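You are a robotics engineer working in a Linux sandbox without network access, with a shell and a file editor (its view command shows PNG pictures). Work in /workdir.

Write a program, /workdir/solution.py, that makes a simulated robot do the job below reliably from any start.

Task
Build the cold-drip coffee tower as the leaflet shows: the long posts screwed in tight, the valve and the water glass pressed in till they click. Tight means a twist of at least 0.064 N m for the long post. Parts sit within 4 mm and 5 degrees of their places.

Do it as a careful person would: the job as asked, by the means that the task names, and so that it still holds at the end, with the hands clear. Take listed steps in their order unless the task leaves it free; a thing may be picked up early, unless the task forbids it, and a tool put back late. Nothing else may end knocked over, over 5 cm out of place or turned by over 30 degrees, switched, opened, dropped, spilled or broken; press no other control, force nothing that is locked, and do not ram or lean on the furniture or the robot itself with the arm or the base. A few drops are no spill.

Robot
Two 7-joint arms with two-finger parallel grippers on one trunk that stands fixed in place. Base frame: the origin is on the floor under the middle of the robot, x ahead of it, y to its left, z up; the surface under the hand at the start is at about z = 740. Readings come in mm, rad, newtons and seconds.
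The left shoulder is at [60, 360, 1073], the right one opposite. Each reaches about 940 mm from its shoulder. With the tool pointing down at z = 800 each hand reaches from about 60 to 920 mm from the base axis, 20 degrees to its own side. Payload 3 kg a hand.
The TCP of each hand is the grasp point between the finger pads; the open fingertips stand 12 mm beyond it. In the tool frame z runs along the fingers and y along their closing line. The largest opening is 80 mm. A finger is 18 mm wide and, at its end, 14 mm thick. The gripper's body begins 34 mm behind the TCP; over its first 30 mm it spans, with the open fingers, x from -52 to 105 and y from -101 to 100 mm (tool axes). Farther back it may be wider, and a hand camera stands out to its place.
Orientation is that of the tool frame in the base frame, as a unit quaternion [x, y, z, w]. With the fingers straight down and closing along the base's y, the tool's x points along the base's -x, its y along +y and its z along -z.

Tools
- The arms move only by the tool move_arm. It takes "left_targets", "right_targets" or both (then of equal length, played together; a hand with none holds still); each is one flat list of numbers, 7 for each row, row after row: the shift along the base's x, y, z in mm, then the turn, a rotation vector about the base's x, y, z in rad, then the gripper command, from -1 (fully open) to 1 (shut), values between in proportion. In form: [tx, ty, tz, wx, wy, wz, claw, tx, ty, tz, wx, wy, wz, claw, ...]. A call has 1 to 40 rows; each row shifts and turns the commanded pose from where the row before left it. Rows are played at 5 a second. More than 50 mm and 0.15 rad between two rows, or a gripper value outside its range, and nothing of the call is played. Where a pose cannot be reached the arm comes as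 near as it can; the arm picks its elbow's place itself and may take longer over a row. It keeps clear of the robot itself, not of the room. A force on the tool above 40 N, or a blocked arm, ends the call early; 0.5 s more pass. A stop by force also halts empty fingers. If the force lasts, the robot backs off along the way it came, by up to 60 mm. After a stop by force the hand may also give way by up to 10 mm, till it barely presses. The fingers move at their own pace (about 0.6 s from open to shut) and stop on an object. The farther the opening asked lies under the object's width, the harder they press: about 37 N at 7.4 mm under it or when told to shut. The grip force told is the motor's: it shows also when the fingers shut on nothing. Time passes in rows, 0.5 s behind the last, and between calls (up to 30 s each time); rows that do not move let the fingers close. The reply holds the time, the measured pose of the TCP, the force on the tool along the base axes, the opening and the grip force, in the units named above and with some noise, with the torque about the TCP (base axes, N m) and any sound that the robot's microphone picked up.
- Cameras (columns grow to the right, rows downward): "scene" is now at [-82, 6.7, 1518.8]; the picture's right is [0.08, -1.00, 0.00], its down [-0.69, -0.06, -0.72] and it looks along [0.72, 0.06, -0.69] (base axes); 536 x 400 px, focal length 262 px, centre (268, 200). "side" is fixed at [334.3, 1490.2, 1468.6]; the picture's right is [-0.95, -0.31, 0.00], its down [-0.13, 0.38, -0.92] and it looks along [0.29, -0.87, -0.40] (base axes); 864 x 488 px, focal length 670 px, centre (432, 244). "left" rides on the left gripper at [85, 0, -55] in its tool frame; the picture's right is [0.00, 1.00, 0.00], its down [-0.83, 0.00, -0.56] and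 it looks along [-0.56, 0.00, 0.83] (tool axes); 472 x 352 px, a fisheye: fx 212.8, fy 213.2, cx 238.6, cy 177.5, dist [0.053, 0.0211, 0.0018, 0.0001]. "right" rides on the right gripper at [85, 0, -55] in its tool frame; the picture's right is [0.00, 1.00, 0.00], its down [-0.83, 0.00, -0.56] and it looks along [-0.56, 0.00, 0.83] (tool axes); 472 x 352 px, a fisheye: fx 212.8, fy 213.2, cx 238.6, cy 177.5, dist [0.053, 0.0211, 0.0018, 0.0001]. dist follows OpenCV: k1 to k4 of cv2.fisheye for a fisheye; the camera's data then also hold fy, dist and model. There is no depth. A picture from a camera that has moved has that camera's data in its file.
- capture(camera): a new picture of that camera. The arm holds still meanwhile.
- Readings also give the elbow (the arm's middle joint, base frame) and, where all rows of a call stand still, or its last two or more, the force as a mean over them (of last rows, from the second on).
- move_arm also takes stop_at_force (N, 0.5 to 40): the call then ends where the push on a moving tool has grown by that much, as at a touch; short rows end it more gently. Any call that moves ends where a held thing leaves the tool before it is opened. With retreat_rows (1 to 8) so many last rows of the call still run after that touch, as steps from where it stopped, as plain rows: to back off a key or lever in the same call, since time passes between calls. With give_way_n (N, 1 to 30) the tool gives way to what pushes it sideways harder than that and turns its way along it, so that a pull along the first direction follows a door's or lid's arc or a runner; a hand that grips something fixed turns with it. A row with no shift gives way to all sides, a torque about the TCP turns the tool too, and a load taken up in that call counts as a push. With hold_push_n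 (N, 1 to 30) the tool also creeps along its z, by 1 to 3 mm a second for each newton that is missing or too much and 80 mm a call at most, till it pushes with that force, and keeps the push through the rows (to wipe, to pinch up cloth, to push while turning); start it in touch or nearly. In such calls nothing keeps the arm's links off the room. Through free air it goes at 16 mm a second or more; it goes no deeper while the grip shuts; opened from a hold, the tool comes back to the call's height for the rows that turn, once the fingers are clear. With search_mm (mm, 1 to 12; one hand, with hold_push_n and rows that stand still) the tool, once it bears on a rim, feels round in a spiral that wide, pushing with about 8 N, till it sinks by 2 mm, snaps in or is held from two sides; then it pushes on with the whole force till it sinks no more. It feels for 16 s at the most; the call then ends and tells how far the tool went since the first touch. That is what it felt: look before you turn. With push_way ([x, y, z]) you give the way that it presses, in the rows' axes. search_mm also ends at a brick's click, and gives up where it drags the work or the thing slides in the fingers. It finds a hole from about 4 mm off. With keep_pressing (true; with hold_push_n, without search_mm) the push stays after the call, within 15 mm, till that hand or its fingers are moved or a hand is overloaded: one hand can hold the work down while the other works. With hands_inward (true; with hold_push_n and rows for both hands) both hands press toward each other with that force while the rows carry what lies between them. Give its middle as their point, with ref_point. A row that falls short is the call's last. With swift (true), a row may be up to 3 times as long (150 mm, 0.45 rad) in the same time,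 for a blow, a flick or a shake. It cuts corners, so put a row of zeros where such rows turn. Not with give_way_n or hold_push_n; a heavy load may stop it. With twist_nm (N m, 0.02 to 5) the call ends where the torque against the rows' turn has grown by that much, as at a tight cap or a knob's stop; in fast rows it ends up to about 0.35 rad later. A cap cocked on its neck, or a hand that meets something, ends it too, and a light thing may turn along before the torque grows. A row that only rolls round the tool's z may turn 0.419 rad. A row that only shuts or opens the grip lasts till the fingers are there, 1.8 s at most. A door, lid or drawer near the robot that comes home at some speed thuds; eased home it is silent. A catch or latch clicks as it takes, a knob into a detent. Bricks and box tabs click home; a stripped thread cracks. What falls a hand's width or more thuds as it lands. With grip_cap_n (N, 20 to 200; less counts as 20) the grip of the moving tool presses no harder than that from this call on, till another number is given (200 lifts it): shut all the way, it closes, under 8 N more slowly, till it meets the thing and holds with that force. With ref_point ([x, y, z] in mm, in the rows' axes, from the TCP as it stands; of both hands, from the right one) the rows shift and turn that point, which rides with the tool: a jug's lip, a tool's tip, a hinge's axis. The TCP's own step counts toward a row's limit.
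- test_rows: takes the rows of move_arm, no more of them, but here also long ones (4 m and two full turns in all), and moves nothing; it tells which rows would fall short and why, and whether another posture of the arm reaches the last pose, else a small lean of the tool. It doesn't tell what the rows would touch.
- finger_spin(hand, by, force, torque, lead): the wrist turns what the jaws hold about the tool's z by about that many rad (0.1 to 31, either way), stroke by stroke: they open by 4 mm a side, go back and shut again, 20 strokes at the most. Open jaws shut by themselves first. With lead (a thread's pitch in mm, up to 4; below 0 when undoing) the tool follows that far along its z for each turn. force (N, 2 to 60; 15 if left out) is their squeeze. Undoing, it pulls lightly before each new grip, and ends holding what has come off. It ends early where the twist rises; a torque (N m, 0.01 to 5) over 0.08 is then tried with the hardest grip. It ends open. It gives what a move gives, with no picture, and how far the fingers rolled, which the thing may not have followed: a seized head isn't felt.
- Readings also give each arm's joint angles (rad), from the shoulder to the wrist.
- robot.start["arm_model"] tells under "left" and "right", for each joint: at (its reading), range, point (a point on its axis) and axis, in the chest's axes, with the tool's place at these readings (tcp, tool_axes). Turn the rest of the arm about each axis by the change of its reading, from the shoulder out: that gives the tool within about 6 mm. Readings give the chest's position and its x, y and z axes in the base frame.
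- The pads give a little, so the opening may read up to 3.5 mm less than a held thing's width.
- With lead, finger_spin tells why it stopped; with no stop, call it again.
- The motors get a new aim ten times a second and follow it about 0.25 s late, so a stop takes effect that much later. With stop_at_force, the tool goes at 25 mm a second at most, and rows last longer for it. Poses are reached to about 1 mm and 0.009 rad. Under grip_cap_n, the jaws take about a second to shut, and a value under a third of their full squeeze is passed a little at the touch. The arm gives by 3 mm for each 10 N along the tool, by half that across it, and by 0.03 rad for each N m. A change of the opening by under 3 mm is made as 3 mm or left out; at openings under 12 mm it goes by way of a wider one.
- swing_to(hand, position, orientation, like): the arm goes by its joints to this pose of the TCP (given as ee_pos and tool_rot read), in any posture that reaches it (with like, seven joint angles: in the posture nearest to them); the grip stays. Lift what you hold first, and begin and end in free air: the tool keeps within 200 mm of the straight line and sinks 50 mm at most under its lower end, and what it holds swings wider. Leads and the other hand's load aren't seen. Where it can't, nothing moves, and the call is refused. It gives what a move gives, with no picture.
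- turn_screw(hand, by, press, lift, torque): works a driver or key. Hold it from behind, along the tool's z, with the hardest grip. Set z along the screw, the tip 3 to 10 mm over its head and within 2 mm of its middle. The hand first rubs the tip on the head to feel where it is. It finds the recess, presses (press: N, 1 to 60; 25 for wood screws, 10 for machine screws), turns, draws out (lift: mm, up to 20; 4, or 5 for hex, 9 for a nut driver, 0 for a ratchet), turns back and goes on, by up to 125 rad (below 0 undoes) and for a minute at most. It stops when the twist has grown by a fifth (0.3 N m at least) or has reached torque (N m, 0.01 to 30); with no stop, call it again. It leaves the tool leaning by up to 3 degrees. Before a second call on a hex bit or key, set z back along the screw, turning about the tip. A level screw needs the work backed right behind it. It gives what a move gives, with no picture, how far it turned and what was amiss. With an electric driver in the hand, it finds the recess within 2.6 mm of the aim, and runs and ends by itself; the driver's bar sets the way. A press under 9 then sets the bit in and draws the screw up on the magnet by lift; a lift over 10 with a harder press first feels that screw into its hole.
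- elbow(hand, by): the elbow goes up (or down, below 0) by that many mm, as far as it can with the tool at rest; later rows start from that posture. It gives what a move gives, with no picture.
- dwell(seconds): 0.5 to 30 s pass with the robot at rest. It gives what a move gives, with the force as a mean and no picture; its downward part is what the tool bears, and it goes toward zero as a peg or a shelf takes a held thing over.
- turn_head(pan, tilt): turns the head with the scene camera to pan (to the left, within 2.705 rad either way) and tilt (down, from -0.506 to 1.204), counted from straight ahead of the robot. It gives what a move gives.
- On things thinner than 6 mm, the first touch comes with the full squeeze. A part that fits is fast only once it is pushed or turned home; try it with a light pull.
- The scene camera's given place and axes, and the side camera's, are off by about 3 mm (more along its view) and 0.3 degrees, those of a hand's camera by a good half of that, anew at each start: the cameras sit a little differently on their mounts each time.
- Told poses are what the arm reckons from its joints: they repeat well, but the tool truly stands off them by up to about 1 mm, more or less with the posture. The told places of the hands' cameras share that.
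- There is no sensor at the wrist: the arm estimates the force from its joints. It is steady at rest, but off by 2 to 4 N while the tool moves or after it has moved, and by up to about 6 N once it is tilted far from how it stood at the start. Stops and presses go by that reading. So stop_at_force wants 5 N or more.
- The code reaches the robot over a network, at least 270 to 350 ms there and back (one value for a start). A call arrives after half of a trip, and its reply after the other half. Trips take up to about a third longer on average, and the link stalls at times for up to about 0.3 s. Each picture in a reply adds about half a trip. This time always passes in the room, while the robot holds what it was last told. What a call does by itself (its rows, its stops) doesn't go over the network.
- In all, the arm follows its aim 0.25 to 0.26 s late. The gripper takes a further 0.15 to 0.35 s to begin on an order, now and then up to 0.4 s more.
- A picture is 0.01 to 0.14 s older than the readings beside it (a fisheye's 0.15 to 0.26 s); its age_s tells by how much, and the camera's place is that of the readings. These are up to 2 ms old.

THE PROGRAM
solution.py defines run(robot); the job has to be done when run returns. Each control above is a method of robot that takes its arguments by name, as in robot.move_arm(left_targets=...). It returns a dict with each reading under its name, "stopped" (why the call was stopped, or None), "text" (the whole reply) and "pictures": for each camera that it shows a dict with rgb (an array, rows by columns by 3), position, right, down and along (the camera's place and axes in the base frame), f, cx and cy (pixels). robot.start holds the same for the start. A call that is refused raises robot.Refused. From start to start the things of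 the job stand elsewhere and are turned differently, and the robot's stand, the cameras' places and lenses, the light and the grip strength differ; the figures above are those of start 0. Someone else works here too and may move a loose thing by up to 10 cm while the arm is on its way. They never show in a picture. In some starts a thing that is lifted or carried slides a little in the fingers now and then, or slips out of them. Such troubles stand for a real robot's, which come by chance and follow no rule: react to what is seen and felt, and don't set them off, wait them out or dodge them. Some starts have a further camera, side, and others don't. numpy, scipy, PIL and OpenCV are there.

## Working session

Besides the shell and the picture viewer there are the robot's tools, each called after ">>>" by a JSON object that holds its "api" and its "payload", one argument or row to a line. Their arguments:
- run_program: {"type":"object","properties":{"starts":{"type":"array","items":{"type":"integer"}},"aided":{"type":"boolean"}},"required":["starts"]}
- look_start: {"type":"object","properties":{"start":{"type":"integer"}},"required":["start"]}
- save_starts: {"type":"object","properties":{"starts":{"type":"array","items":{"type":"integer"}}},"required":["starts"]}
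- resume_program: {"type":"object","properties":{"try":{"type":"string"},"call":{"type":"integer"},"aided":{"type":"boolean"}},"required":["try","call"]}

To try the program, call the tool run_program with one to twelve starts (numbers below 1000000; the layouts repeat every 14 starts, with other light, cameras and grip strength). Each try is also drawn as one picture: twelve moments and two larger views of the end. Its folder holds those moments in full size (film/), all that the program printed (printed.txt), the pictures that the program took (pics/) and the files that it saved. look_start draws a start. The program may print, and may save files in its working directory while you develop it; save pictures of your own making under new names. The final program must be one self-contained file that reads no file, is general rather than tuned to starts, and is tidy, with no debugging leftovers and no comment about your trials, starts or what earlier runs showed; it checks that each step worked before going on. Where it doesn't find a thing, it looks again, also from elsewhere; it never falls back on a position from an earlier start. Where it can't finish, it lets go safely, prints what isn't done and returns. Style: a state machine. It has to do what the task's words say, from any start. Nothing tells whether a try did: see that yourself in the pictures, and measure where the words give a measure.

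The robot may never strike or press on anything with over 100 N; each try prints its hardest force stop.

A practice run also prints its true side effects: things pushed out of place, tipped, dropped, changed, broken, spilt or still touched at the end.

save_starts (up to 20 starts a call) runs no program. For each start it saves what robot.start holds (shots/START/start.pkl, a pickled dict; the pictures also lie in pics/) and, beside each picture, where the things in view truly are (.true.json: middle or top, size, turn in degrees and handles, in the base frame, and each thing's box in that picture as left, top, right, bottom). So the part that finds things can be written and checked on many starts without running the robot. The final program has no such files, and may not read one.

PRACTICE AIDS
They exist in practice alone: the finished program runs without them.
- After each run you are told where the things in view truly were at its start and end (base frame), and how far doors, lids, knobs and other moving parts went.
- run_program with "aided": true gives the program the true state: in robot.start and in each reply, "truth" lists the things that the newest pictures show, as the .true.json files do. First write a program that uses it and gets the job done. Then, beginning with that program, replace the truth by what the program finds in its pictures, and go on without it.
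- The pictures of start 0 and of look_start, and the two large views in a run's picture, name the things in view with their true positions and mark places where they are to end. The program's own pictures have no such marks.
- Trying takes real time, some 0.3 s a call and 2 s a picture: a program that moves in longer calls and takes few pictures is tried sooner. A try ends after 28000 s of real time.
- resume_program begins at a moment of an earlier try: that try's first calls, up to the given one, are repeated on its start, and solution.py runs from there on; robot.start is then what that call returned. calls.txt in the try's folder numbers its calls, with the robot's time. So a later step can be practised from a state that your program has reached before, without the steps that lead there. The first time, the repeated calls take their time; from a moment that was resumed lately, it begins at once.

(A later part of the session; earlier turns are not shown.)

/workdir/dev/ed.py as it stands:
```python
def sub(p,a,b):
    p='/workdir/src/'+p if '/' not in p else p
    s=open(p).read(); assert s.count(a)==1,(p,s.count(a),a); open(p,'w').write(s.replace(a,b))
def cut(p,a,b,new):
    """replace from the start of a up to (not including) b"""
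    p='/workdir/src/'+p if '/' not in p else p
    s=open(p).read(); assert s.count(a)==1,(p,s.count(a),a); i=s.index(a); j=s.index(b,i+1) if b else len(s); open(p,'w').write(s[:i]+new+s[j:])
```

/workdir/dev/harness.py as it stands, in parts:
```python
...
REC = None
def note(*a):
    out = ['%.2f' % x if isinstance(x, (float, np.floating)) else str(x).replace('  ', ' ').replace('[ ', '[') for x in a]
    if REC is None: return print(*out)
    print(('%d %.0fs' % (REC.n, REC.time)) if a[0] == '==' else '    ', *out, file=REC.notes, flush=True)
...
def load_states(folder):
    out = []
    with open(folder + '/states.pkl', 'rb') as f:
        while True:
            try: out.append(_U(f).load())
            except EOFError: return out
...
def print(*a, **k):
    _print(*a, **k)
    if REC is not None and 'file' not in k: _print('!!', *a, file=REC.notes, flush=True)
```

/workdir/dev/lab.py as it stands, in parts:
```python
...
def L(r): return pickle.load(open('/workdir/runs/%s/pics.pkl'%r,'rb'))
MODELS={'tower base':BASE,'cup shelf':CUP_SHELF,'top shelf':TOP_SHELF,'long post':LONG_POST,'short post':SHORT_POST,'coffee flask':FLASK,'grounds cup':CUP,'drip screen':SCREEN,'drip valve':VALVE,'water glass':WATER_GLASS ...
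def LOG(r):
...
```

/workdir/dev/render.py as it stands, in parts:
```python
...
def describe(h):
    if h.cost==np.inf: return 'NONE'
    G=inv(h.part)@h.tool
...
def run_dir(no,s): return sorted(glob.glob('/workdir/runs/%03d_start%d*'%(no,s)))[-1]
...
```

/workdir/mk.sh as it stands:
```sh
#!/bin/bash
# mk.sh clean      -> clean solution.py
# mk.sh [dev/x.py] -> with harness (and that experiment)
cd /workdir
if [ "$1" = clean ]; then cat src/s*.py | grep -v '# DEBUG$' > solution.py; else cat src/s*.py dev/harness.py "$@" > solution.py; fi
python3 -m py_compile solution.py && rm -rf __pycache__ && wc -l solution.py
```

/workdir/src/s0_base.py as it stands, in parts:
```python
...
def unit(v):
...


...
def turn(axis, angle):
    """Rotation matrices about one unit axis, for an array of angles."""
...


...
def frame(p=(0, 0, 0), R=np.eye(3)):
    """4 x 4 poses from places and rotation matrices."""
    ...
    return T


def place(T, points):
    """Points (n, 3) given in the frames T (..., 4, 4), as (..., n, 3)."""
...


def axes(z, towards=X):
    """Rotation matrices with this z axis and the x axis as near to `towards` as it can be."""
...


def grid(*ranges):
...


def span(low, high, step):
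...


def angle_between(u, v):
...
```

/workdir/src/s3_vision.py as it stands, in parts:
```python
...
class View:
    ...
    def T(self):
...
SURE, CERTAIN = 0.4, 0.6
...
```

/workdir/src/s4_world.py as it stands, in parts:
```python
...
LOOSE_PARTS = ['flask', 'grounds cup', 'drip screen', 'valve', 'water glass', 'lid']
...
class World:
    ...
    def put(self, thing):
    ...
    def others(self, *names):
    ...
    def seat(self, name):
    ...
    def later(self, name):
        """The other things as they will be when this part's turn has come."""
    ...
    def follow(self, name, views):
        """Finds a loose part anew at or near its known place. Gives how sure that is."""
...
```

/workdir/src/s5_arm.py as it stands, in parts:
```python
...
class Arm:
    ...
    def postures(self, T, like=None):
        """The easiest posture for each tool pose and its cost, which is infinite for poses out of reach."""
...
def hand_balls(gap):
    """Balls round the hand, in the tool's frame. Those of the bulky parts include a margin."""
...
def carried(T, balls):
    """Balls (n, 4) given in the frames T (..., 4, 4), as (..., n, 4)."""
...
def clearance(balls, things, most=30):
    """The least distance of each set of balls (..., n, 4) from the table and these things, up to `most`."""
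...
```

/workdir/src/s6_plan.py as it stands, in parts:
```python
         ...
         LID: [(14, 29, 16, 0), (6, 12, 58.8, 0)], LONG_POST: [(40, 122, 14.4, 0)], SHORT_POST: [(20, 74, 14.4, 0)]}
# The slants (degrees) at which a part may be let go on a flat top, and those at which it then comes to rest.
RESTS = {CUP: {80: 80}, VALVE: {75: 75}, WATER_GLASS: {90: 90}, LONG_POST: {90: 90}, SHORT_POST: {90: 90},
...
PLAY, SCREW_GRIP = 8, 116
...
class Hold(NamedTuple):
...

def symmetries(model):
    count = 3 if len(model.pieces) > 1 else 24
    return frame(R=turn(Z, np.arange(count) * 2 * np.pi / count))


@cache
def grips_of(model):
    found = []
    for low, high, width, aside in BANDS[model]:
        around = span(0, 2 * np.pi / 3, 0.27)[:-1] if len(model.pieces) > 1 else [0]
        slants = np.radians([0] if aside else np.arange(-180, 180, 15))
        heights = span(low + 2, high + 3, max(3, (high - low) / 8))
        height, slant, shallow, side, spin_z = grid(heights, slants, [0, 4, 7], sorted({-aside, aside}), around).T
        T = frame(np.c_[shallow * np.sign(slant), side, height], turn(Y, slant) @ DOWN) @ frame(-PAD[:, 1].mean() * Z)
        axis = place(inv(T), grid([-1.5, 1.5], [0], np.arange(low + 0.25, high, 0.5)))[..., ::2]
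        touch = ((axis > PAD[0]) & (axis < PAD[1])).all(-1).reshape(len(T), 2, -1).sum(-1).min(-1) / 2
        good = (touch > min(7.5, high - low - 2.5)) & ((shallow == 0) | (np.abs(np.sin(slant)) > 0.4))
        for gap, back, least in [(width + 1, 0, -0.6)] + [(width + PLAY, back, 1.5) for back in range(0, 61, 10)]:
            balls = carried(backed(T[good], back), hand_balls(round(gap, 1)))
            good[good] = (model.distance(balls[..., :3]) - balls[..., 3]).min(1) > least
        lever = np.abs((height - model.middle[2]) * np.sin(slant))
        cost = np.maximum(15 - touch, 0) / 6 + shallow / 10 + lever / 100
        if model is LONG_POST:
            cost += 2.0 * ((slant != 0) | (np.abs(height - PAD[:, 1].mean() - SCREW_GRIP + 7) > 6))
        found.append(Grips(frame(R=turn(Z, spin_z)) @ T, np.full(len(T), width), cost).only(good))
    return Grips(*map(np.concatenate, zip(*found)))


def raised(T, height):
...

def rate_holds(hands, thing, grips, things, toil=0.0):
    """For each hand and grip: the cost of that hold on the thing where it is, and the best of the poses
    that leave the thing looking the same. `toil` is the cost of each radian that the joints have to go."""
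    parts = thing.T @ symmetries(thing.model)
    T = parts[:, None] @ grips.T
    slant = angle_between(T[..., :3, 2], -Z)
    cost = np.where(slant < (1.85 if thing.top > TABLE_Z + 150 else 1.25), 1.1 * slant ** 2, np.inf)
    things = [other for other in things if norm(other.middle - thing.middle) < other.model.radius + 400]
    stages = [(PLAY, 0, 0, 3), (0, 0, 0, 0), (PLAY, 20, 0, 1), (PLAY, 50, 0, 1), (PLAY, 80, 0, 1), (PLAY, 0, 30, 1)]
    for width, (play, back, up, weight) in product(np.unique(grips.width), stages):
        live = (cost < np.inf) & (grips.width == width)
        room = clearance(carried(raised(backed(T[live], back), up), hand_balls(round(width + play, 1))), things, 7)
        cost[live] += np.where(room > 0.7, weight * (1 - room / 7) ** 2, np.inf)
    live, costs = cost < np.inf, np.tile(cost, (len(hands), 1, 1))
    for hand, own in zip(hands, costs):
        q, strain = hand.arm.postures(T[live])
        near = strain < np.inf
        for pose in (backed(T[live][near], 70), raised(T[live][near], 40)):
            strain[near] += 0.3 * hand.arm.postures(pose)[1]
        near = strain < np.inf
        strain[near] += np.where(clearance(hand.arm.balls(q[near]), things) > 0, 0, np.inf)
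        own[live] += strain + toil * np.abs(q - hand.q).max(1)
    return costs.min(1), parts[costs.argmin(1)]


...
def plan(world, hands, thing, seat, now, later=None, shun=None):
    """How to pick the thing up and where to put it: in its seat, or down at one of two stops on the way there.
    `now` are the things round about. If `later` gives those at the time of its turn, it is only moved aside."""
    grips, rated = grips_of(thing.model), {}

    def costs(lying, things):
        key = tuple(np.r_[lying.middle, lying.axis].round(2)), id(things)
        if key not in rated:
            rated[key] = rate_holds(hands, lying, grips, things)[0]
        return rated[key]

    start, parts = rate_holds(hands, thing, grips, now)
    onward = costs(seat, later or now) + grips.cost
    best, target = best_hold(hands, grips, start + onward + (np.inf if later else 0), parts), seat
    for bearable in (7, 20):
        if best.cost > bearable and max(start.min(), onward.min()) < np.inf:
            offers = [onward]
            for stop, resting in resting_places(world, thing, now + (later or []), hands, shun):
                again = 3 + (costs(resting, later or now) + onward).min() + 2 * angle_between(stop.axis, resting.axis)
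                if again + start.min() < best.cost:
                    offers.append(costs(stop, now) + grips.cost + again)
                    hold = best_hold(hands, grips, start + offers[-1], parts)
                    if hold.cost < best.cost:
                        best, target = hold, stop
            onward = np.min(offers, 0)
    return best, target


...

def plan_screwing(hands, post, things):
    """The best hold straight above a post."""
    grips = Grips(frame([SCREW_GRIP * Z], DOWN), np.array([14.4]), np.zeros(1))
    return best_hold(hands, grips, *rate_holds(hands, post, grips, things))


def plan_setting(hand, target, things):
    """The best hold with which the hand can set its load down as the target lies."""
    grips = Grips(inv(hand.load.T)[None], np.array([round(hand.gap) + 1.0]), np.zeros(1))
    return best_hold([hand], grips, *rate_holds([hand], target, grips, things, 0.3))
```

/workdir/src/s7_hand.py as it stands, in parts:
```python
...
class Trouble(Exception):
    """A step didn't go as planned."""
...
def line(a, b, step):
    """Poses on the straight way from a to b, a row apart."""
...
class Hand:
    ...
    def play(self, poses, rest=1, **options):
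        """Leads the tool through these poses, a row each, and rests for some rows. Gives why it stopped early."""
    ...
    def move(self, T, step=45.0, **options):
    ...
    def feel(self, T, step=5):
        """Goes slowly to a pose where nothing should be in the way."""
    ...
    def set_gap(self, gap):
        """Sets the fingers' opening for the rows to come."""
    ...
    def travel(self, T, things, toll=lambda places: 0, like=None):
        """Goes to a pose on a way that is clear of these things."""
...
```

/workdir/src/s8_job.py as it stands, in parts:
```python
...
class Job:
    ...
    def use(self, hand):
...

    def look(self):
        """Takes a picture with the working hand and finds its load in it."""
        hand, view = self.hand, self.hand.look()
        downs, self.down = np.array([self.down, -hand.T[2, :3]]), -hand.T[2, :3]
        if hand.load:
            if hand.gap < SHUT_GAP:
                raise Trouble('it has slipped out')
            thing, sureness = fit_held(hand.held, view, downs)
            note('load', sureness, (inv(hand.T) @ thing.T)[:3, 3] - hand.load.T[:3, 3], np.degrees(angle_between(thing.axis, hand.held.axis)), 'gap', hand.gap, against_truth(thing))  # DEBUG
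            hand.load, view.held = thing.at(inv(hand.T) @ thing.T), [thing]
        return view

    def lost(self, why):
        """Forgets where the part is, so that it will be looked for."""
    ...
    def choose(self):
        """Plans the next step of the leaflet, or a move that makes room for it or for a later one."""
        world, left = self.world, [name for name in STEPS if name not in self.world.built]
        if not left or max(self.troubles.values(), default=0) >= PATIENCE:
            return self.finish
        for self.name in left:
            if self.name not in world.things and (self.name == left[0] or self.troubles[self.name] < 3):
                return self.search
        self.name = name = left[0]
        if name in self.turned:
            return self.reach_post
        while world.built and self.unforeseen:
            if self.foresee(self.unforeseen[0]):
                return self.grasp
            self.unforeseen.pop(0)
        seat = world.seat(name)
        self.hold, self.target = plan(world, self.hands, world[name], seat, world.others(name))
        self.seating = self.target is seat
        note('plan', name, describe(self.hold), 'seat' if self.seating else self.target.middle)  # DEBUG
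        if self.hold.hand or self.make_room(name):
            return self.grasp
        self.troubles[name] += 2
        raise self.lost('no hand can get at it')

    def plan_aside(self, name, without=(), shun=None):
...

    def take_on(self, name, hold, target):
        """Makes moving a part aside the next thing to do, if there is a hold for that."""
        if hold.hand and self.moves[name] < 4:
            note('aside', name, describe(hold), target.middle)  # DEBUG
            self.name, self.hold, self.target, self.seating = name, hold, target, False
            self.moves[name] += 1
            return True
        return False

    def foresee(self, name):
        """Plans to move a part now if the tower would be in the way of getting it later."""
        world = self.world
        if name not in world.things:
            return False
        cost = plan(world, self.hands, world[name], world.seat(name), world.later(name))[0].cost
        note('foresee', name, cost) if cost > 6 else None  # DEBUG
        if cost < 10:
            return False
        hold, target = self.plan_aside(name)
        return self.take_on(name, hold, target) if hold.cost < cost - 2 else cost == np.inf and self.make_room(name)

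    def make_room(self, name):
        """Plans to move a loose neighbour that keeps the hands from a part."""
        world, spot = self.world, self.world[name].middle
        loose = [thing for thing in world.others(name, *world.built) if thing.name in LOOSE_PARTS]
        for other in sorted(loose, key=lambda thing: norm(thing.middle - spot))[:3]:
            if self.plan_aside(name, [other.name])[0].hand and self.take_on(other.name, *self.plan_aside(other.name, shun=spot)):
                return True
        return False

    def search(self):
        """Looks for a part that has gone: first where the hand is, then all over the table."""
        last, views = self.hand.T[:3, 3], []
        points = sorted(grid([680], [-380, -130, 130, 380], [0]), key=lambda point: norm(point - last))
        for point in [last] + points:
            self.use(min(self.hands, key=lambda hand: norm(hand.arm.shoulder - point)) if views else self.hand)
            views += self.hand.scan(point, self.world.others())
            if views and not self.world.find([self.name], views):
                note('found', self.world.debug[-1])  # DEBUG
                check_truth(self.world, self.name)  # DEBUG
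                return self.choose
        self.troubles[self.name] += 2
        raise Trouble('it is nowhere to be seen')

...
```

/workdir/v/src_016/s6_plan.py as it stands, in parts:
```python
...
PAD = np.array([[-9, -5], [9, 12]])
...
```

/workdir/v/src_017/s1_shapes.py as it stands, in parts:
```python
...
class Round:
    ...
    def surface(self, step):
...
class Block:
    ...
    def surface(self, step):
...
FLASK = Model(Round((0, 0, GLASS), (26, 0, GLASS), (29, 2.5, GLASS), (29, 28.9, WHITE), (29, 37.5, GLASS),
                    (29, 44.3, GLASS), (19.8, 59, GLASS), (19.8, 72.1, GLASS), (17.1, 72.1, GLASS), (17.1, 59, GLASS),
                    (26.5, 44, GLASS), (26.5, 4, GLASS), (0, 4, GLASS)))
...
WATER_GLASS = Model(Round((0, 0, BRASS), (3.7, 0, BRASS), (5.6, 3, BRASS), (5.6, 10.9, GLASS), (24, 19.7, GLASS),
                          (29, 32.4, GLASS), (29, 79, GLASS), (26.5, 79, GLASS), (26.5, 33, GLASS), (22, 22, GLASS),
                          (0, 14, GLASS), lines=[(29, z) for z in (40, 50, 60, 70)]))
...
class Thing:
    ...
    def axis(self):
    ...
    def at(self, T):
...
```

```bash
cd /workdir && ./py - <<'EOF'
from ed import *
sub('s6_plan.py', '''# The slants (degrees) at which''', '''# The parts that roll when they lie on their side: the height of the middle of their round wall, and its radius.
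ROLLERS = {WATER_GLASS: (56, 29), FLASK: (24, 29)}
# The slants (degrees) at which''')
cut('s6_plan.py', 'def symmetries(model):', '@cache\ndef grips_of', '')
sub('s6_plan.py', '''def rate_holds(hands, thing, grips, things, toil=0.0):
    """For each hand and grip: the cost of that hold on the thing where it is, and the best of the poses
    that leave the thing looking the same. `toil` is the cost of each radian that the joints have to go."""
    parts = thing.T @ symmetries(thing.model)
''', '''def rate_holds(hands, thing, grips, things, turns=24, toil=0.0):
    """For each hand and grip: the cost of that hold on the thing where it is, and the best of the poses
    that leave the thing looking the same, of which a round one has `turns`. `toil` is the cost of each radian
    that the joints have to go."""
    turns = 3 if len(thing.model.pieces) > 1 else turns
    parts = thing.T @ frame(R=turn(Z, np.arange(turns) * 2 * np.pi / turns))
''')
sub('s6_plan.py', '''    start, parts = rate_holds(hands, thing, grips, now)
    onward''', '''    start, parts = rate_holds(hands, thing, grips, now, 120 if thing.axis[2] < 0.99 else 48)
    onward''')
sub('s6_plan.py', "rate_holds([hand], target, grips, things, 0.3))", "rate_holds([hand], target, grips, things, 120, 0.3))")
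sub('s6_plan.py', '''def plan_screwing(''', '''def plan_rolling(hand, thing, things):
    """A stroke of the fingertips over the top of a lying part that rolls it nearer: the tool's poses and the part
    where it then lies. None if there is no such stroke."""
    if thing.model not in ROLLERS or abs(thing.axis[2]) > 0.1:
        return None
    (height, radius), inward = ROLLERS[thing.model], unit(np.cross(thing.axis, Z))
    inward *= np.sign(inward @ (hand.arm.shoulder - thing.middle))
    wall = place(thing.T, thing.model.surface(2))
    wall = np.c_[wall, np.zeros(len(wall))][wall[:, 2] > wall[:, 2].min() + 4]
    free = np.cumprod(clearance(carried(frame(np.outer(np.arange(25), inward)), wall), things, 2) > 0).sum()
    strokes = []
    for beyond, tilt, side in grid(span(0, 0.4, 0.08), span(0.5, 1, 0.1), [1, -1]):
        rolled = np.linspace(0, min(beyond + 0.35, free / radius), 16)[:, None]
        tips = (radius - 2.5) * (np.cos(rolled - beyond) * Z + np.sin(rolled - beyond) * inward) + radius * rolled * inward
        R = axes(-math.cos(tilt) * Z - math.sin(tilt) * inward, side * Z)
        poses = frame(thing.T[:3, 3] + height * thing.axis + tips - R @ [-side * PAD[1, 0], 0, PAD[1, 1]], R)
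        room = clearance(carried(poses, hand_balls(PLAY)), things, 8).min()
        cost = hand.arm.postures(poses[:1])[1][0] - 10 * rolled.max() - room / 4
        if free > 3 and room > 1 and cost < np.inf:
            strokes.append((cost, poses, thing.at(frame(radius * rolled.max() * inward) @ thing.T)))
    return min(strokes, key=itemgetter(0))[1:] if strokes else None


def plan_screwing(''')
sub('s8_job.py', '''            if self.foresee(self.unforeseen[0]):
                return self.grasp
''', '''            if state := self.foresee(self.unforeseen[0]):
                return state
''')
sub('s8_job.py', '''        if self.hold.hand or self.make_room(name):
            return self.grasp
''', '''        if state := self.grasp if self.hold.hand else self.make_room(name):
            return state
''')
cut('s8_job.py', '    def take_on(', '    def search(', '''    def take_on(self, name, hold, target):
        """Makes moving a part aside the next thing to do, if there is a hold for that."""
        if not hold.hand or self.moves[name] > 5:
            return None
        note('aside', name, describe(hold), target.middle)  # DEBUG
        self.name, self.hold, self.target, self.seating = name, hold, target, False
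        self.moves[name] += 1
        return self.grasp

    def foresee(self, name):
        """Plans to move a part now if the tower would be in the way of getting it later."""
        world = self.world
        if name not in world.things:
            return None
        cost = plan(world, self.hands, world[name], world.seat(name), world.later(name))[0].cost
        note('foresee', name, cost) if cost > 6 else None  # DEBUG
        if cost < 10:
            return None
        hold, target = self.plan_aside(name)
        if hold.cost < cost - 2:
            return self.take_on(name, hold, target)
        return self.make_room(name) if cost == np.inf else None

    def make_room(self, name):
        """Plans to move a loose neighbour that keeps the hands from a part, or else to roll the part nearer."""
        world, spot = self.world, self.world[name].middle
        loose = [thing for thing in world.others(name, *world.built) if thing.name in LOOSE_PARTS]
        for other in sorted(loose, key=lambda thing: norm(thing.middle - spot))[:3]:
            if self.plan_aside(name, [other.name])[0].hand:
                if state := self.take_on(other.name, *self.plan_aside(other.name, shun=spot)):
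                    return state
        if self.moves[name] > 3 or not plan_rolling(self.nearest_hand(spot), world[name], world.others(name)):
            return None
        self.name = name
        self.moves[name] += 1
        return self.roll_nearer

    def roll_nearer(self):
        """Rolls a part that lies out of reach a little nearer, under the fingertips."""
        world, name = self.world, self.name
        self.use(self.nearest_hand(world[name].middle))
        hand = self.hand
        hand.set_gap(PLAY)
        for height in (45, 15):
            stroke = plan_rolling(hand, world[name], world.others(name))
            if not stroke:
                raise Trouble('it cannot be rolled')
            poses, rolled = stroke
            if height > 15:
                hand.travel(raised(poses[0], height), world.others())
                self.track([self.look()])
        hand.feel(raised(poses[0], 6))
        hand.play(np.r_[line(hand.aim, poses[0], 2), poses], rest=2, stop_at_force=25)
        note('rolled', (hand.T - poses[-1])[:3, 3], rolled.middle - world[name].middle, REC.last[hand.side + '_contact_force'])  # DEBUG
        hand.move(raised(hand.T, 8), 2)
        hand.move(raised(hand.aim, 35), 15)
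        world.put(rolled)
        self.track([self.look()])
        return self.choose

    def track(self, views):
        if self.world.follow(self.name, views) < SURE:
            raise self.lost('it is no longer there')

''')
sub('s8_job.py', '''    def look(self):
        """Takes a picture with''', '''    def nearest_hand(self, point):
        return min(self.hands, key=lambda hand: norm(hand.arm.shoulder - point))

    def look(self):
        """Takes a picture with''')
sub('s8_job.py', "self.use(min(self.hands, key=lambda hand: norm(hand.arm.shoulder - point)) if views else self.hand)", "self.use(self.nearest_hand(point) if views else self.hand)")
EOF
grep -n "symmetries" src/*.py dev/*.py | head; cat > dev/t14.py <<'EOF'
from render import *
import lab
lab.Job3 = Job
for s in (4, 7):
    n, name, job = [x for x in load_states(run_dir(20, s)) if x[1] == 'grasp'][0]
    w = job.world; g = w['water glass']; hand = job.nearest_hand(g.middle); t0 = time.time()
    poses, r = plan_rolling(hand, g, w.others('water glass'))
    print('%.1fs' % (time.time() - t0), poses[[0, 5, 10, -1], :3, 3], poses[0, :3, :3], r.middle - g.middle, hand.arm.postures(poses[:1]))
    t0 = time.time(); w.put(r)
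    h, tg = job.plan_aside('water glass'); print(describe(h), tg.middle, '%.1fs' % (time.time() - t0)); t0 = time.time()
    h, tg = plan(w, job.hands, r, w.seat('water glass'), w.later('water glass')); print(describe(h), tg.middle, '%.1fs' % (time.time() - t0))
EOF
time ./py t14.py
```

```text
0.3s [[ 904.3  -160.37  811.02]
 [ 898.57 -160.7   810.87]
 [ 892.87 -161.02  810.45]
 [ 887.23 -161.34  809.75]] [[ 0.76  0.06  0.64]
 [ 0.04 -1.    0.04]
 [ 0.64  0.   -0.76]] [-8.99 -0.51  0.  ] (array([[ 0.27,  1.22, -0.09,  1.06, -0.3 ,  0.18, -2.65]]), array([0.07]))
r c9.9 tilt23 phi105 h40 [ 645.13 -326.14  779.  ] 20.8s
r c6.3 tilt24 phi-90 h2 [ 686.29 -433.86  769.  ] 15.4s
0.2s [[922.26  89.75 809.47]
 [911.25  95.12 810.7 ]
 [900.12 100.56 810.61]
 [889.14 105.91 809.21]] [[ 0.56 -0.44  0.7 ]
 [-0.27 -0.9  -0.34]
 [ 0.78  0.   -0.62]] [-17.46   8.52   0.  ] (array([[ 0.16,  1.53,  0.37,  0.65, -0.21,  0.12, -3.4 ]]), array([2.95]))
l c9.2 tilt31 phi-90 h61 [639.61 577.55 769.  ] 17.6s
NONE [ 728.22   76.89 1018.7 ] 3.7s
real	0m58.689s
user	0m55.006s
sys	0m1.647s
```

```bash
cd /workdir && ./py - <<'EOF'
from ed import *
sub('s6_plan.py', '''                again = 3 + (costs(resting, later or now) + onward).min() + 2 * angle_between(stop.axis, resting.axis)
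''', '''                again = 2 + (norm(stop.middle - thing.middle) + norm(stop.middle - seat.middle)) / 400
                again += (costs(resting, later or now) + onward).min() + 2 * angle_between(stop.axis, resting.axis)
''')
EOF
./py undef.py; ./mk.sh; rm -rf v/src_021; cp -r src v/src_021
```

```text
unused local ranges in surface
unused local k in surface
undefined self in top
unused local kind in genexpr
unused local around in best_views
unused local rim in slide
unused local band in slide
unused local covers in find_fixtures
unused local eye in find_fixtures
unused local elbow in balls
unused local free in find_way
unused local rim in resting_places
unused local margin in resting_places
unused local laid in resting_places
unused local holes in plan_base
unused local poses in widest_gap
unused local n in resume
undefined experiment in resume
unused persistent_id
unused _tm
unused persistent_load
unused _tb
attrs? set()
2151 solution.py
```

>>> {"api": "run_program", "payload": {
  "starts": [4,7,0,12],
  "aided": true
}}

```text
start 4: the program ran to its end; ended at 981 s after 379 calls; force stops 0; side effects: none; picture: runs/021_start4/film.png
truly, at the start (base frame, mm): tower base middle [728.0, 60.0, 749.0], turned -72.0 degrees; cup shelf middle [795.0, 406.0, 773.0], turned -105.0 degrees; top shelf middle [777.0, -297.0, 774.0], turned -94.0 degrees; short post middle [708.0, 286.0, 795.0], turned -105.0 degrees; short post middle [761.0, 272.0, 795.0], turned -105.0 degrees; short post middle [814.0, 257.0, 795.0], turned -105.0 degrees; coffee flask middle [604.0, -113.0, 786.0], turned 139.0 degrees; grounds cup middle [636.0, -235.0, 785.0], turned -94.0 degrees; drip screen middle [560.0, -306.0, 761.0], turned -23.0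 degrees; walnut lid middle [756.0, 210.0, 760.0], turned -10.0 degrees; long post middle [694.0, 492.0, 819.0], turned -105.0 degrees; long post middle [678.0, 435.0, 819.0], turned -105.0 degrees; long post middle [662.0, 377.0, 819.0], turned -105.0 degrees; drip valve middle [559.0, 29.0, 752.0], turned 146.0 degrees; water glass middle [906.0, -176.0, 769.0], turned -87.0 degrees; glassware board middle [726.0, -246.0, 769.0], turned -94.0 degrees
truly, at the end (base frame, mm): tower base middle [726.0, 62.0, 749.0], turned -75.0 degrees; cup shelf middle [726.0, 62.0, 881.0], turned 166.0 degrees; top shelf middle [777.0, -298.0, 774.0], turned -94.0 degrees; short post middle [708.0, 286.0, 795.0], turned -105.0 degrees; short post middle [761.0, 272.0, 795.0], turned -105.0 degrees; short post middle [814.0, 257.0, 795.0], turned -105.0 degrees; coffee flask middle [726.0, 62.0, 787.0], turned -176.0 degrees; grounds cup middle [727.0, 62.0, 867.0], turned -126.0 degrees; drip screen middle [726.0, 62.0, 901.0], turned -136.0 degrees; walnut lid middle [756.0, 210.0, 760.0], turned -10.0 degrees; long post middle [711.0, 2.0, 815.0], turned -140.0 degrees; long post middle [682.0, 106.0, 815.0], turned -120.0 degrees; long post middle [786.0, 78.0, 815.0], turned -70.0 degrees; drip valve middle [559.0, 29.0, 752.0], turned 146.0 degrees; water glass middle [906.0, -176.0, 769.0], turned -87.0 degrees; post board middle [743.0, 370.0, 754.0], turned -105.0 degrees
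drip screen: it is not in its seat
drip screen: it is no longer there
drip screen: it lies otherwise than it did
drip screen: it lies otherwise than it did
drip screen: it lies otherwise than it did
drip screen: it is no longer there
drip screen: the fingers did not close on it as they should
drip screen: it lies otherwise than it did
drip screen: it is no longer there
drip screen: it lies otherwise than it did
Not done: drip screen, short post 1, short post 2, short post 3, top shelf, valve, water glass, lid

start 7: the program ran to its end; ended at 1086 s after 452 calls; force stops 0; side effects: none; picture: runs/021_start7/film.png
truly, at the start (base frame, mm): tower base middle [728.0, 77.0, 749.0], turned -80.0 degrees; cup shelf middle [802.0, 433.0, 773.0], turned -86.0 degrees; top shelf middle [821.0, -306.0, 774.0], turned -97.0 degrees; short post middle [761.0, 291.0, 795.0], turned -86.0 degrees; short post middle [816.0, 295.0, 795.0], turned -86.0 degrees; short post middle [870.0, 299.0, 795.0], turned -86.0 degrees; coffee flask middle [627.0, -137.0, 782.0], turned -22.0 degrees; grounds cup middle [661.0, -403.0, 773.0], turned 23.0 degrees; drip screen middle [612.0, -209.0, 757.0], turned 160.0 degrees; walnut lid middle [887.0, 237.0, 760.0], turned -164.0 degrees; long post middle [679.0, 480.0, 819.0], turned -86.0 degrees; long post middle [683.0, 420.0, 819.0], turned -86.0 degrees; long post middle [687.0, 361.0, 819.0], turned -86.0 degrees; drip valve middle [594.0, 56.0, 752.0], turned 136.0 degrees; water glass middle [911.0, 77.0, 769.0], turned -116.0 degrees; post board middle [766.0, 381.0, 754.0], turned -86.0 degrees
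truly, at the end (base frame, mm): tower base middle [728.0, 81.0, 749.0], turned -82.0 degrees; cup shelf middle [728.0, 81.0, 881.0], turned -83.0 degrees; top shelf middle [728.0, 82.0, 962.0], turned -83.0 degrees; short post middle [752.0, 138.0, 919.0], turned -92.0 degrees; short post middle [667.0, 73.0, 919.0], turned -143.0 degrees; short post middle [766.0, 31.0, 919.0], turned -122.0 degrees; coffee flask middle [729.0, 81.0, 787.0], turned -83.0 degrees; grounds cup middle [729.0, 80.0, 867.0], turned 71.0 degrees; drip screen middle [729.0, 79.0, 901.0], turned 179.0 degrees; walnut lid middle [887.0, 236.0, 760.0], turned -164.0 degrees; long post middle [704.0, 23.0, 815.0], turned -152.0 degrees; long post middle [690.0, 130.0, 815.0], turned -132.0 degrees; long post middle [789.0, 89.0, 815.0], turned -160.0 degrees; drip valve middle [728.0, 82.0, 963.0], turned 175.0 degrees; water glass middle [911.0, 77.0, 769.0], turned -116.0 degrees
water glass: it is no longer there
water glass: it is no longer there
water glass: it is no longer there
water glass: it lies otherwise than it did
water glass: no hand can get at it
water glass: no hand can get at it
Not done: water glass, lid

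start 0: the program ran to its end; ended at 1139 s after 488 calls; force stops 0; side effects: none; picture: runs/021_start0/film.png
truly, at the start (base frame, mm): tower base middle [706.0, 111.0, 749.0], turned -90.0 degrees; cup shelf middle [816.0, 497.0, 773.0], turned -85.0 degrees; top shelf middle [785.0, -235.0, 774.0], turned -90.0 degrees; short post middle [776.0, 354.0, 795.0], turned -85.0 degrees; short post middle [831.0, 359.0, 795.0], turned -85.0 degrees; short post middle [886.0, 364.0, 795.0], turned -85.0 degrees; coffee flask middle [640.0, -36.0, 782.0], turned 27.0 degrees; grounds cup middle [640.0, -183.0, 785.0], turned -90.0 degrees; drip screen middle [609.0, -334.0, 764.0], turned 106.0 degrees; walnut lid middle [652.0, 259.0, 754.0], turned 118.0 degrees; long post middle [692.0, 542.0, 819.0], turned -85.0 degrees; long post middle [697.0, 483.0, 819.0], turned -85.0 degrees; long post middle [702.0, 423.0, 819.0], turned -85.0 degrees; drip valve middle [710.0, -11.0, 752.0], turned 164.0 degrees; water glass middle [783.0, -8.0, 771.0], turned 104.0 degrees; glassware board middle [730.0, -188.0, 769.0], turned -90.0 degrees
truly, at the end (base frame, mm): tower base middle [705.0, 109.0, 749.0], turned -91.0 degrees; cup shelf middle [705.0, 110.0, 881.0], turned -91.0 degrees; top shelf middle [705.0, 109.0, 962.0], turned -91.0 degrees; short post middle [737.0, 163.0, 919.0], turned -102.0 degrees; short post middle [643.0, 111.0, 919.0], turned -136.0 degrees; short post middle [735.0, 55.0, 919.0], turned -135.0 degrees; coffee flask middle [705.0, 110.0, 787.0], turned 34.0 degrees; grounds cup middle [705.0, 109.0, 867.0], turned -26.0 degrees; drip screen middle [704.0, 109.0, 901.0], turned -141.0 degrees; walnut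 lid middle [704.0, 110.0, 1066.0], turned 91.0 degrees; long post middle [673.0, 56.0, 815.0], turned -106.0 degrees; long post middle [675.0, 164.0, 815.0], turned -127.0 degrees; long post middle [767.0, 108.0, 815.0], turned -129.0 degrees; drip valve middle [705.0, 109.0, 962.0], turned 66.0 degrees; water glass middle [705.0, 109.0, 1019.0], turned 51.0 degrees
valve: it lies otherwise than it did
lid: it lies otherwise than it did
lid: it lies otherwise than it did
lid: it lies otherwise than it did
lid: no hand can get at it
The tower is built.

start 12: the program ran to its end; ended at 1174 s after 527 calls; force stops 0; side effects: none; picture: runs/021_start12/film.png
truly, at the start (base frame, mm): tower base middle [746.0, 50.0, 749.0], turned -109.0 degrees; cup shelf middle [799.0, 421.0, 773.0], turned -91.0 degrees; top shelf middle [792.0, -297.0, 774.0], turned -94.0 degrees; short post middle [744.0, 284.0, 795.0], turned -91.0 degrees; short post middle [799.0, 283.0, 795.0], turned -91.0 degrees; short post middle [854.0, 282.0, 795.0], turned -91.0 degrees; coffee flask middle [646.0, -131.0, 786.0], turned 31.0 degrees; grounds cup middle [650.0, -235.0, 785.0], turned -94.0 degrees; drip screen middle [635.0, -389.0, 762.0], turned 85.0 degrees; walnut lid middle [620.0, 264.0, 764.0], turned -3.0 degrees; long post middle [680.0, 480.0, 819.0], turned -91.0 degrees; long post middle [679.0, 420.0, 819.0], turned -91.0 degrees; long post middle [678.0, 360.0, 819.0], turned -91.0 degrees; drip valve middle [776.0, -80.0, 752.0], turned -68.0 degrees; water glass middle [886.0, -136.0, 778.0], turned -112.0 degrees; glassware board middle [740.0, -245.0, 769.0], turned -94.0 degrees
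truly, at the end (base frame, mm): tower base middle [722.0, 66.0, 749.0], turned -110.0 degrees; cup shelf middle [721.0, 66.0, 881.0], turned -110.0 degrees; top shelf middle [722.0, 66.0, 962.0], turned -111.0 degrees; short post middle [663.0, 87.0, 919.0], turned -120.0 degrees; short post middle [732.0, 5.0, 919.0], turned -108.0 degrees; short post middle [769.0, 106.0, 919.0], turned -115.0 degrees; coffee flask middle [722.0, 68.0, 787.0], turned 56.0 degrees; grounds cup middle [722.0, 66.0, 867.0], turned -125.0 degrees; drip screen middle [723.0, 66.0, 901.0], turned 65.0 degrees; walnut lid middle [620.0, 264.0, 764.0], turned -3.0 degrees; long post middle [780.0, 46.0, 815.0], turned 175.0 degrees; long post middle [674.0, 26.0, 815.0], turned -158.0 degrees; long post middle [710.0, 127.0, 815.0], turned -106.0 degrees; drip valve middle [722.0, 66.0, 962.0], turned -172.0 degrees; water glass middle [767.0, -308.0, 781.0], turned 71.0 degrees
water glass: the right hand met something
water glass: the right hand met something
water glass: the right hand met something
water glass: the right hand met something
water glass: the right hand met something
water glass: the right hand met something
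water glass: the right hand met something
water glass: the right hand met something
water glass: the right hand met something
water glass: the right hand met something
water glass: the right hand met something
water glass: the right hand met something
water glass: the right hand met something
Not done: water glass, lid
```

```bash
cd /workdir; cat nt.sh; grep -n "drip screen" runs/021_start4/notes.txt | head -3; awk '/== insert drip screen/{p=1} p' runs/021_start4/notes.txt | cut -c1-150 | head -60
```

```text
#!/bin/bash
# notes of a run, condensed
grep -v 'changed by as much' /workdir/runs/$1/notes.txt | sed 's/^ *//; s/  */ /g; s/move_arm: stopped in //; s/; the commanded.*//; s/ (the readings.*//' | cut -c1-${2:-170}
165:     plan drip screen r c1.2 tilt19 phi-0 h32 seat
166:276 665s == grasp drip screen
170:285 690s == lift drip screen
288 699s == insert drip screen
     load 0.45 [-0.51 0.05 -0.5 ] 0.02 gap 12.00 
     tower 0.61 0 [-0.18 -0.04 0.46] [-0.11 -0.01 -0.01] 
     supports [1.31 -0.26 0. ] 0.00
     load 0.47 [0.04 -0.09 -0.11] 0.08 gap 12.00 
     tower 0.62 0 [0.12 -0.06 0.51] [-0.14 -0.03 0. ] 
     supports [1.37 -0.28 0. ] 0.00
     [294] move_arm: stopped in row 17 (right hand): the force on the tool changed by as much as was asked; the commanded pose now 
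     peck [0. 0.] 0.00 -> [0.29 0.27 1.29] True
294 710s == press drip screen
296 714s == check drip screen
     tower 0.64 0 [-0.26 0.21 0.68] [-0.02 0.09 0.08] 
     supports [0.86 -0.09 -0. ] 0.00
     sits [0.27 0.24 0.26 0.17 0.17] [0.15 -0.15 0.12] 0.33
     tower 0.61 0 [-0.03 -0.14 0.83] [-0.04 0.07 -0.47] 
     supports [0.66 -0.13 0. ] 0.00
     sits [0.47 0.48 0.47 0.42 0.38] [-0.09 -0.24 4.22] 0.41
!! drip screen: it is not in its seat
305 725s == recover drip screen
305 725s == choose drip screen
305 725s == search drip screen
     found [[(0.41, 'drip screen', [709, 57, 997])]]
     TRUTH drip screen [16.7  4.6 -95.7] 0 base [-0.1 0.1 -0. ] 0
313 736s == choose drip screen
     plan drip screen r c3.9 tilt54 phi60 h34 seat
313 736s == grasp drip screen
     follow 0.05 [0.31 0.43 0.21] 0.15
      rival 0.39 [1.09 -0.42 18.93] 118.89
      followed WRONG [15.3  4.5 -114.8] tilt -138 yaw 0.0
     follow 0.08 [0.22 0.24 0.01] 0.63
      rival 0.29 [-9.22 16.27 26.93] 101.20
      followed WRONG [25.7 -12. -122.6] tilt -154 yaw 0.0
!! drip screen: it is no longer there
317 757s == recover drip screen
317 757s == choose drip screen
317 757s == search drip screen
     found [[(0.47, 'drip screen', [730, -1, 1003])]]
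     TRUTH drip screen [-4.3  63.1 -101.5] 0 base [-0.1 0.1 -0. ] 0
325 769s == choose drip screen
     plan drip screen l c2.5 tilt36 phi-45 h34 seat
325 769s == grasp drip screen
     follow -0.02 [-0.63 0.27 0.03] 0.16
      rival 0.68 [4.59 42.12 -14.71] 107.02
      followed WRONG [-8.3 20.7 -86.8] tilt -27 yaw 0.0
!! drip screen: it lies otherwise than it did
328 788s == recover drip screen
328 788s == choose drip screen
     plan drip screen r c1.3 tilt27 phi0 h32 seat
328 788s == grasp drip screen
     follow -0.04 [0.01 0.13 0.13] 0.04
      rival 0.66 [-24.55 -26.45 -21.17] 11.09
      followed WRONG [16.3 47. -65.8] tilt -17 yaw 0.0
!! drip screen: it lies otherwise than it did
331 805s == recover drip screen
331 805s == choose drip screen
     plan drip screen l c0.9 tilt17 phi0 h32 seat
331 805s == grasp drip screen
     follow 0.08 [0.08 0.61 0.28] 0.19
      rival 0.61 [-23.43  7.55 -6.97] 34.31
      followed WRONG [39.6 38.8 -59.1] tilt -49 yaw 0.0
```

```bash
cd /workdir && grep -n -i "glass\|foresee" runs/021_start7/notes.txt | cut -c1-170 | head -14; echo; awk '/== accept valve/{p=1} p' runs/021_start12/notes.txt | cut -c1-190 | head -60
```

```text
28:     foresee water glass inf
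29:59 121s == roll_nearer water glass
31:!! water glass: it is no longer there
32:62 154s == recover water glass
33:62 154s == choose water glass
34:62 154s == search water glass
35:     found [[(0.74, 'water glass', [911, 77, 770]), (0.74, 'water glass', [911, 77, 770])]]
36:     TRUTH water glass [-0.1 0.2 -0.6] 90 base [-0.5 0.3 -0. ] 0
37:70 165s == choose water glass
38:     foresee water glass inf
39:70 165s == roll_nearer water glass
41:!! water glass: it is no longer there
42:73 191s == recover water glass
43:73 191s == choose water glass

448 1036s == accept valve
     TRUTH valve [-0.6 -0.3 -0.3] 1 base [-0.6 -0.3 -0. ] 0
448 1036s == choose valve
     plan water glass r c6.6 tilt24 phi105 h40 [831.31 -237.5  779. ]
448 1036s == grasp water glass
     follow 0.69 [-0.65 -0.18 1.14] 2.18
     follow 0.66 [-0.2  0.07 0.37] 0.05
     gap -1.80 [0.65 0.57 -0.48]
458 1071s == lift water glass
     load 0.64 [0.04 -0.46 -0.09] 0.21 gap 56.20 
460 1073s == carry water glass
     setting r c0.4 tilt16 phi105 h41
461 1077s == lay water glass
     load 0.62 [0.07 -0.1  0.1 ] 0.14 gap 56.20 
     [463] move_arm: stopped in row 7 (right hand): the force on the tool changed by as much as was asked; the commanded pose now l
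!! water glass: the right hand met something
463 1080s == recover water glass
     load 0.62 [-0.04 -0.01 0.17] 0.40 gap 56.20 
465 1081s == find_rest water glass
465 1081s == carry water glass
     setting r c0.2 tilt14 phi104 h41
466 1085s == lay water glass
     load 0.60 [0.04 -0.01 0.06] 0.08 gap 56.20 
     [468] move_arm: stopped in row 7 (right hand): the force on the tool changed by as much as was asked; the commanded pose now l
!! water glass: the right hand met something
468 1088s == recover water glass
     load 0.62 [-0.18 0.07 0.6 ] 1.17 gap 55.90 
470 1089s == find_rest water glass
470 1089s == carry water glass
     setting r c0.1 tilt13 phi103 h41
471 1091s == lay water glass
     load 0.58 [-0.03 0.06 0.04] 0.07 gap 55.90 
     [473] move_arm: stopped in row 7 (right hand): the force on the tool changed by as much as was asked; the commanded pose now l
!! water glass: the right hand met something
473 1094s == recover water glass
     load 0.58 [0.02 -0.01 -0.07] 0.02 gap 55.90 
475 1096s == find_rest water glass
475 1096s == carry water glass
     setting r c0.1 tilt13 phi103 h41
476 1098s == lay water glass
     load 0.58 [-0.  0.04 0.03] 0.04 gap 55.90 
     [478] move_arm: stopped in row 7 (right hand): the force on the tool changed by as much as was asked; the commanded pose now l
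!! water glass: the right hand met something
478 1101s == recover water glass
     load 0.54 [0.05 0.03 -0.11] 0.07 gap 55.90 
480 1103s == find_rest water glass
480 1103s == carry water glass
     setting r c0.1 tilt13 phi103 h41
481 1106s == lay water glass
     load 0.60 [-0.02 0.01 0.03] 0.04 gap 55.90 
     [483] move_arm: stopped in row 7 (right hand): the force on the tool changed by as much as was asked; the commanded pose now l
!! water glass: the right hand met something
483 1108s == recover water glass
     load 0.57 [0.02 0.01 -0.1 ] 0.06 gap 55.90 
485 1110s == find_rest water glass
485 1110s == carry water glass
     setting r c0.1 tilt13 phi103 h41
486 1112s == lay water glass
     load 0.61 [-0.02 -0.  0.02] 0.01 gap 55.90 
     [488] move_arm: stopped in row 7 (right hand): the force on the tool changed by as much as was asked; the commanded pose now l
```

```bash
cd /workdir && cat dev/hv.py; sed -n 28,32p runs/021_start7/notes.txt | cut -c1-150; grep -n "def quality" -B1 -A32 src/s3_vision.py; grep -n "def best_views" -A16 src/s3_vision.py;  grep -n "def guesses" -A50 src/s3_vision.py
```

```text
"""hv.py run:start:name:state[:k] ... the first picture from that state on, with the load drawn"""
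from render import *
ims=[]; C={}
for a in sys.argv[1:]:
    no,s,name,state,*k=a.split(':'); no,s=int(no),int(s)
    if (no,s) not in C: C[no,s]=(LOG((no,s)),load_states(run_dir(no,s)))
    log,st=C[no,s]
    c,_,job=[x for x in st if x[1]==state and x[2].name==name][int(k[0]) if k else 0]; revive(job); h=job.hand; c+=1
    while log[c][0]!='capture': c+=1
    v=View(log[c][2]['pictures'][h.side],h.eye,h.gap); t=h.load.at(v.tool@h.load.T)
    t2,q=fit_held(t,v,np.array([-v.tool[2,:3]]*2))[:2]; print(a,c,'%.2f'%q,(t2.middle-t.middle))
    uv,d=v.project(t2.middle); r=max(18,int(t2.model.radius/d*213*1.35)); im=np.pad(np.clip(v.rgb*1.25,0,255).astype(np.uint8),((400,400),(400,400),(0,0))); u,w=uv.astype(int)+400
    ims.append(np.vstack([cv2.resize(im[w-r:w+r,u-r:u+r],(300,300),interpolation=cv2.INTER_CUBIC),crop(v,t2,[t2],300)]))
cv2.imwrite('/workdir/v/hv.png',np.hstack(ims)[...,::-1])
     foresee water glass inf
59 121s == roll_nearer water glass
     follow 0 [0. 0. 0.] 0.00
!! water glass: it is no longer there
62 154s == recover water glass
323-
324:def quality(thing, found, views, covers):
325-    """How sure it is that the thing is there: by its colours and by its edges."""
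326-    return (rate(thing.model, thing.middle[None], thing.axis[None], views, covers)[0] + found) / 2
327-
328-
329-def polish(thing, sureness, views, covers, others, tries):
330-    """Shakes a doubtful pose and fits it anew, to get it out of a false fit. Gives the best, and how sure that is."""
331-    rng = np.random.default_rng(0)
332-    for attempt in range(tries):
333-        if sureness > CERTAIN:
334-            break
335-        shake = twist(rng.normal(size=6) * np.repeat([2.5, 0.06 * (1 + attempt % 4)], 3), thing.middle)
336-        rival, found = fit(thing.at(shake @ thing.T), views, others, LOOSE, (4, 3, 2, 2))
337-        thing, sureness = max((thing, sureness), (rival, quality(rival, found, views, covers)), key=itemgetter(1))
338-    return thing, sureness
339-
340-
341-def best_pose(thing, middles, ups, views, others, flat=False):
342-    """The thing in the pose that suits the views best, starting from these guesses, and how sure that is."""
343-    near, covers = best_views(middles.mean(0), views, others, 6)
344-    poses = climb(thing.model, middles, ups, near, covers, flat) if near else []
345-    fitted = [fit(turn_to_holes(thing.at(T), near, covers), near, others, FLAT if flat else LOOSE) for T in poses]
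346-    thing, sureness = max([(t, quality(t, found, near, covers)) for t, found in fitted] + [(thing, 0)], key=itemgetter(1))
347-    if flat or sureness < SURE - 0.05:
348-        return thing, sureness
349-    return polish(thing, sureness, near, covers, others, 4 + 24 // len(near))
350-
351-
352-def fit_held(thing, view, downs):
353-    """Finds a held thing anew, also where it has turned, slid or swung between the fingers. `downs` are the ways,
354-    in the tool's frame, in which its weight pulled at the last look and pulls now."""
355-    model, covers, spread = thing.model, [view.cover([])], np.array([0.7, 0.5, 0.7, 0.005, 0.012, 0.01])
356-    rng, held = np.random.default_rng(0), inv(view.tool) @ thing.T
239:def best_views(point, views, things, count):
240-    """The nearest views that have this point in sight, and their covers."""
241-    around = point + 25 * np.r_[np.eye(3), -np.eye(3)[:2]]
242-    views = [view for view in views if view.sight(around, view.cover([]))[1].mean() > 0.5]
243-    views = sorted(views, key=lambda view: norm(view.T[:3, 3] - point))[:count]
244-    return views, [view.cover(things) for view in views]
245-
246-
247-def share_of(material, points, views, things, blur=5):
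248-    """How far the views show this material at these points, where no known thing accounts for it."""
249-    total, sight = np.zeros(len(points)), np.zeros(len(points))
250-    for view in views:
251-        uv, seen = view.sight(points, view.cover(things), material)
252-        weight = seen * (300 / np.maximum(norm(points - view.T[:3, 3], axis=1), 200)) ** 2
253-        total += weight * cv2.blur(view.materials[material], (blur, blur))[view.pixel(uv)]
254-        sight += weight
255-    return total / (sight + 0.4)
289:def guesses(model, spot, height=None):
290-    """Middles and axes for a round model that stands or lies near a spot, or stands at a known height there."""
291-    rng, large = np.random.default_rng(0), model.radius > 75
292-    if height is not None:
293-        shifts = grid(span(-56, 56, 8), span(-56, 56, 8), [TABLE_Z + height + model.middle[2] - spot[2]])
294-        return spot + shifts, np.tile(Z, (len(shifts), 1))
295-    ups = unit(rng.normal(size=(400 if large else 1000, 3)))
296-    ups[:300 if large else 120], ups[-40:] = Z, -Z
297-    ups[:, 2] = np.abs(ups[:, 2]) if large else ups[:, 2]
298-    middles = spot + model.radius * (0.25 * rng.normal(size=ups.shape) + 0.3 * ups * rng.normal(size=(len(ups), 1)))
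299-    if spot[2] < TABLE_Z + 100:
300-        middles[:, 2] = TABLE_Z + foot(model, ups) + rng.choice([0, 0, 5, 10, 10, 22, 22 if large else 2, 34], len(ups))
301-    return middles, ups
302-
303-
304-def turn_to_holes(thing, views, covers):
305-    """Turns a disc about its axis till its holes and sockets lie where the views show them."""
306-    if len(thing.model.pieces) == 1:
307-        return thing
308-    marks = np.array([at + [0, 0, solid.a[:, 1].max()] for solid, at in thing.model.pieces[1:]])
309-    poses = thing.T @ frame(R=turn(Z, np.radians(np.arange(0, 120, 2))))
310-    score = np.zeros(len(poses))
311-    for view, cover in zip(views, covers):
312-        uv, seen = view.sight(place(poses, marks), cover)
313-        look = np.stack([-cv2.blur(view.tone[..., 0], (3, 3)), 2 * cv2.blur(view.materials[BRASS], (9, 9))])
314-        look = look[((np.arange(len(marks)) >= 3).astype(int),) + view.pixel(uv)]
315-        if seen.any():
316-            score += ((look - np.median(look[seen])) * seen).sum(1)
317-    return thing.at(poses[score.argmax()])
318-
319-
320-LOOSE, FLAT = (8, 8, 8, 0.2, 0.2, 0.1), (6, 6, 0.01, 1e-4, 1e-4, 0.1)
321-SURE, CERTAIN = 0.4, 0.6
322-
323-
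324-def quality(thing, found, views, covers):
325-    """How sure it is that the thing is there: by its colours and by its edges."""
326-    return (rate(thing.model, thing.middle[None], thing.axis[None], views, covers)[0] + found) / 2
327-
328-
329-def polish(thing, sureness, views, covers, others, tries):
330-    """Shakes a doubtful pose and fits it anew, to get it out of a false fit. Gives the best, and how sure that is."""
331-    rng = np.random.default_rng(0)
332-    for attempt in range(tries):
333-        if sureness > CERTAIN:
334-            break
335-        shake = twist(rng.normal(size=6) * np.repeat([2.5, 0.06 * (1 + attempt % 4)], 3), thing.middle)
336-        rival, found = fit(thing.at(shake @ thing.T), views, others, LOOSE, (4, 3, 2, 2))
337-        thing, sureness = max((thing, sureness), (rival, quality(rival, found, views, covers)), key=itemgetter(1))
338-    return thing, sureness
339-
```

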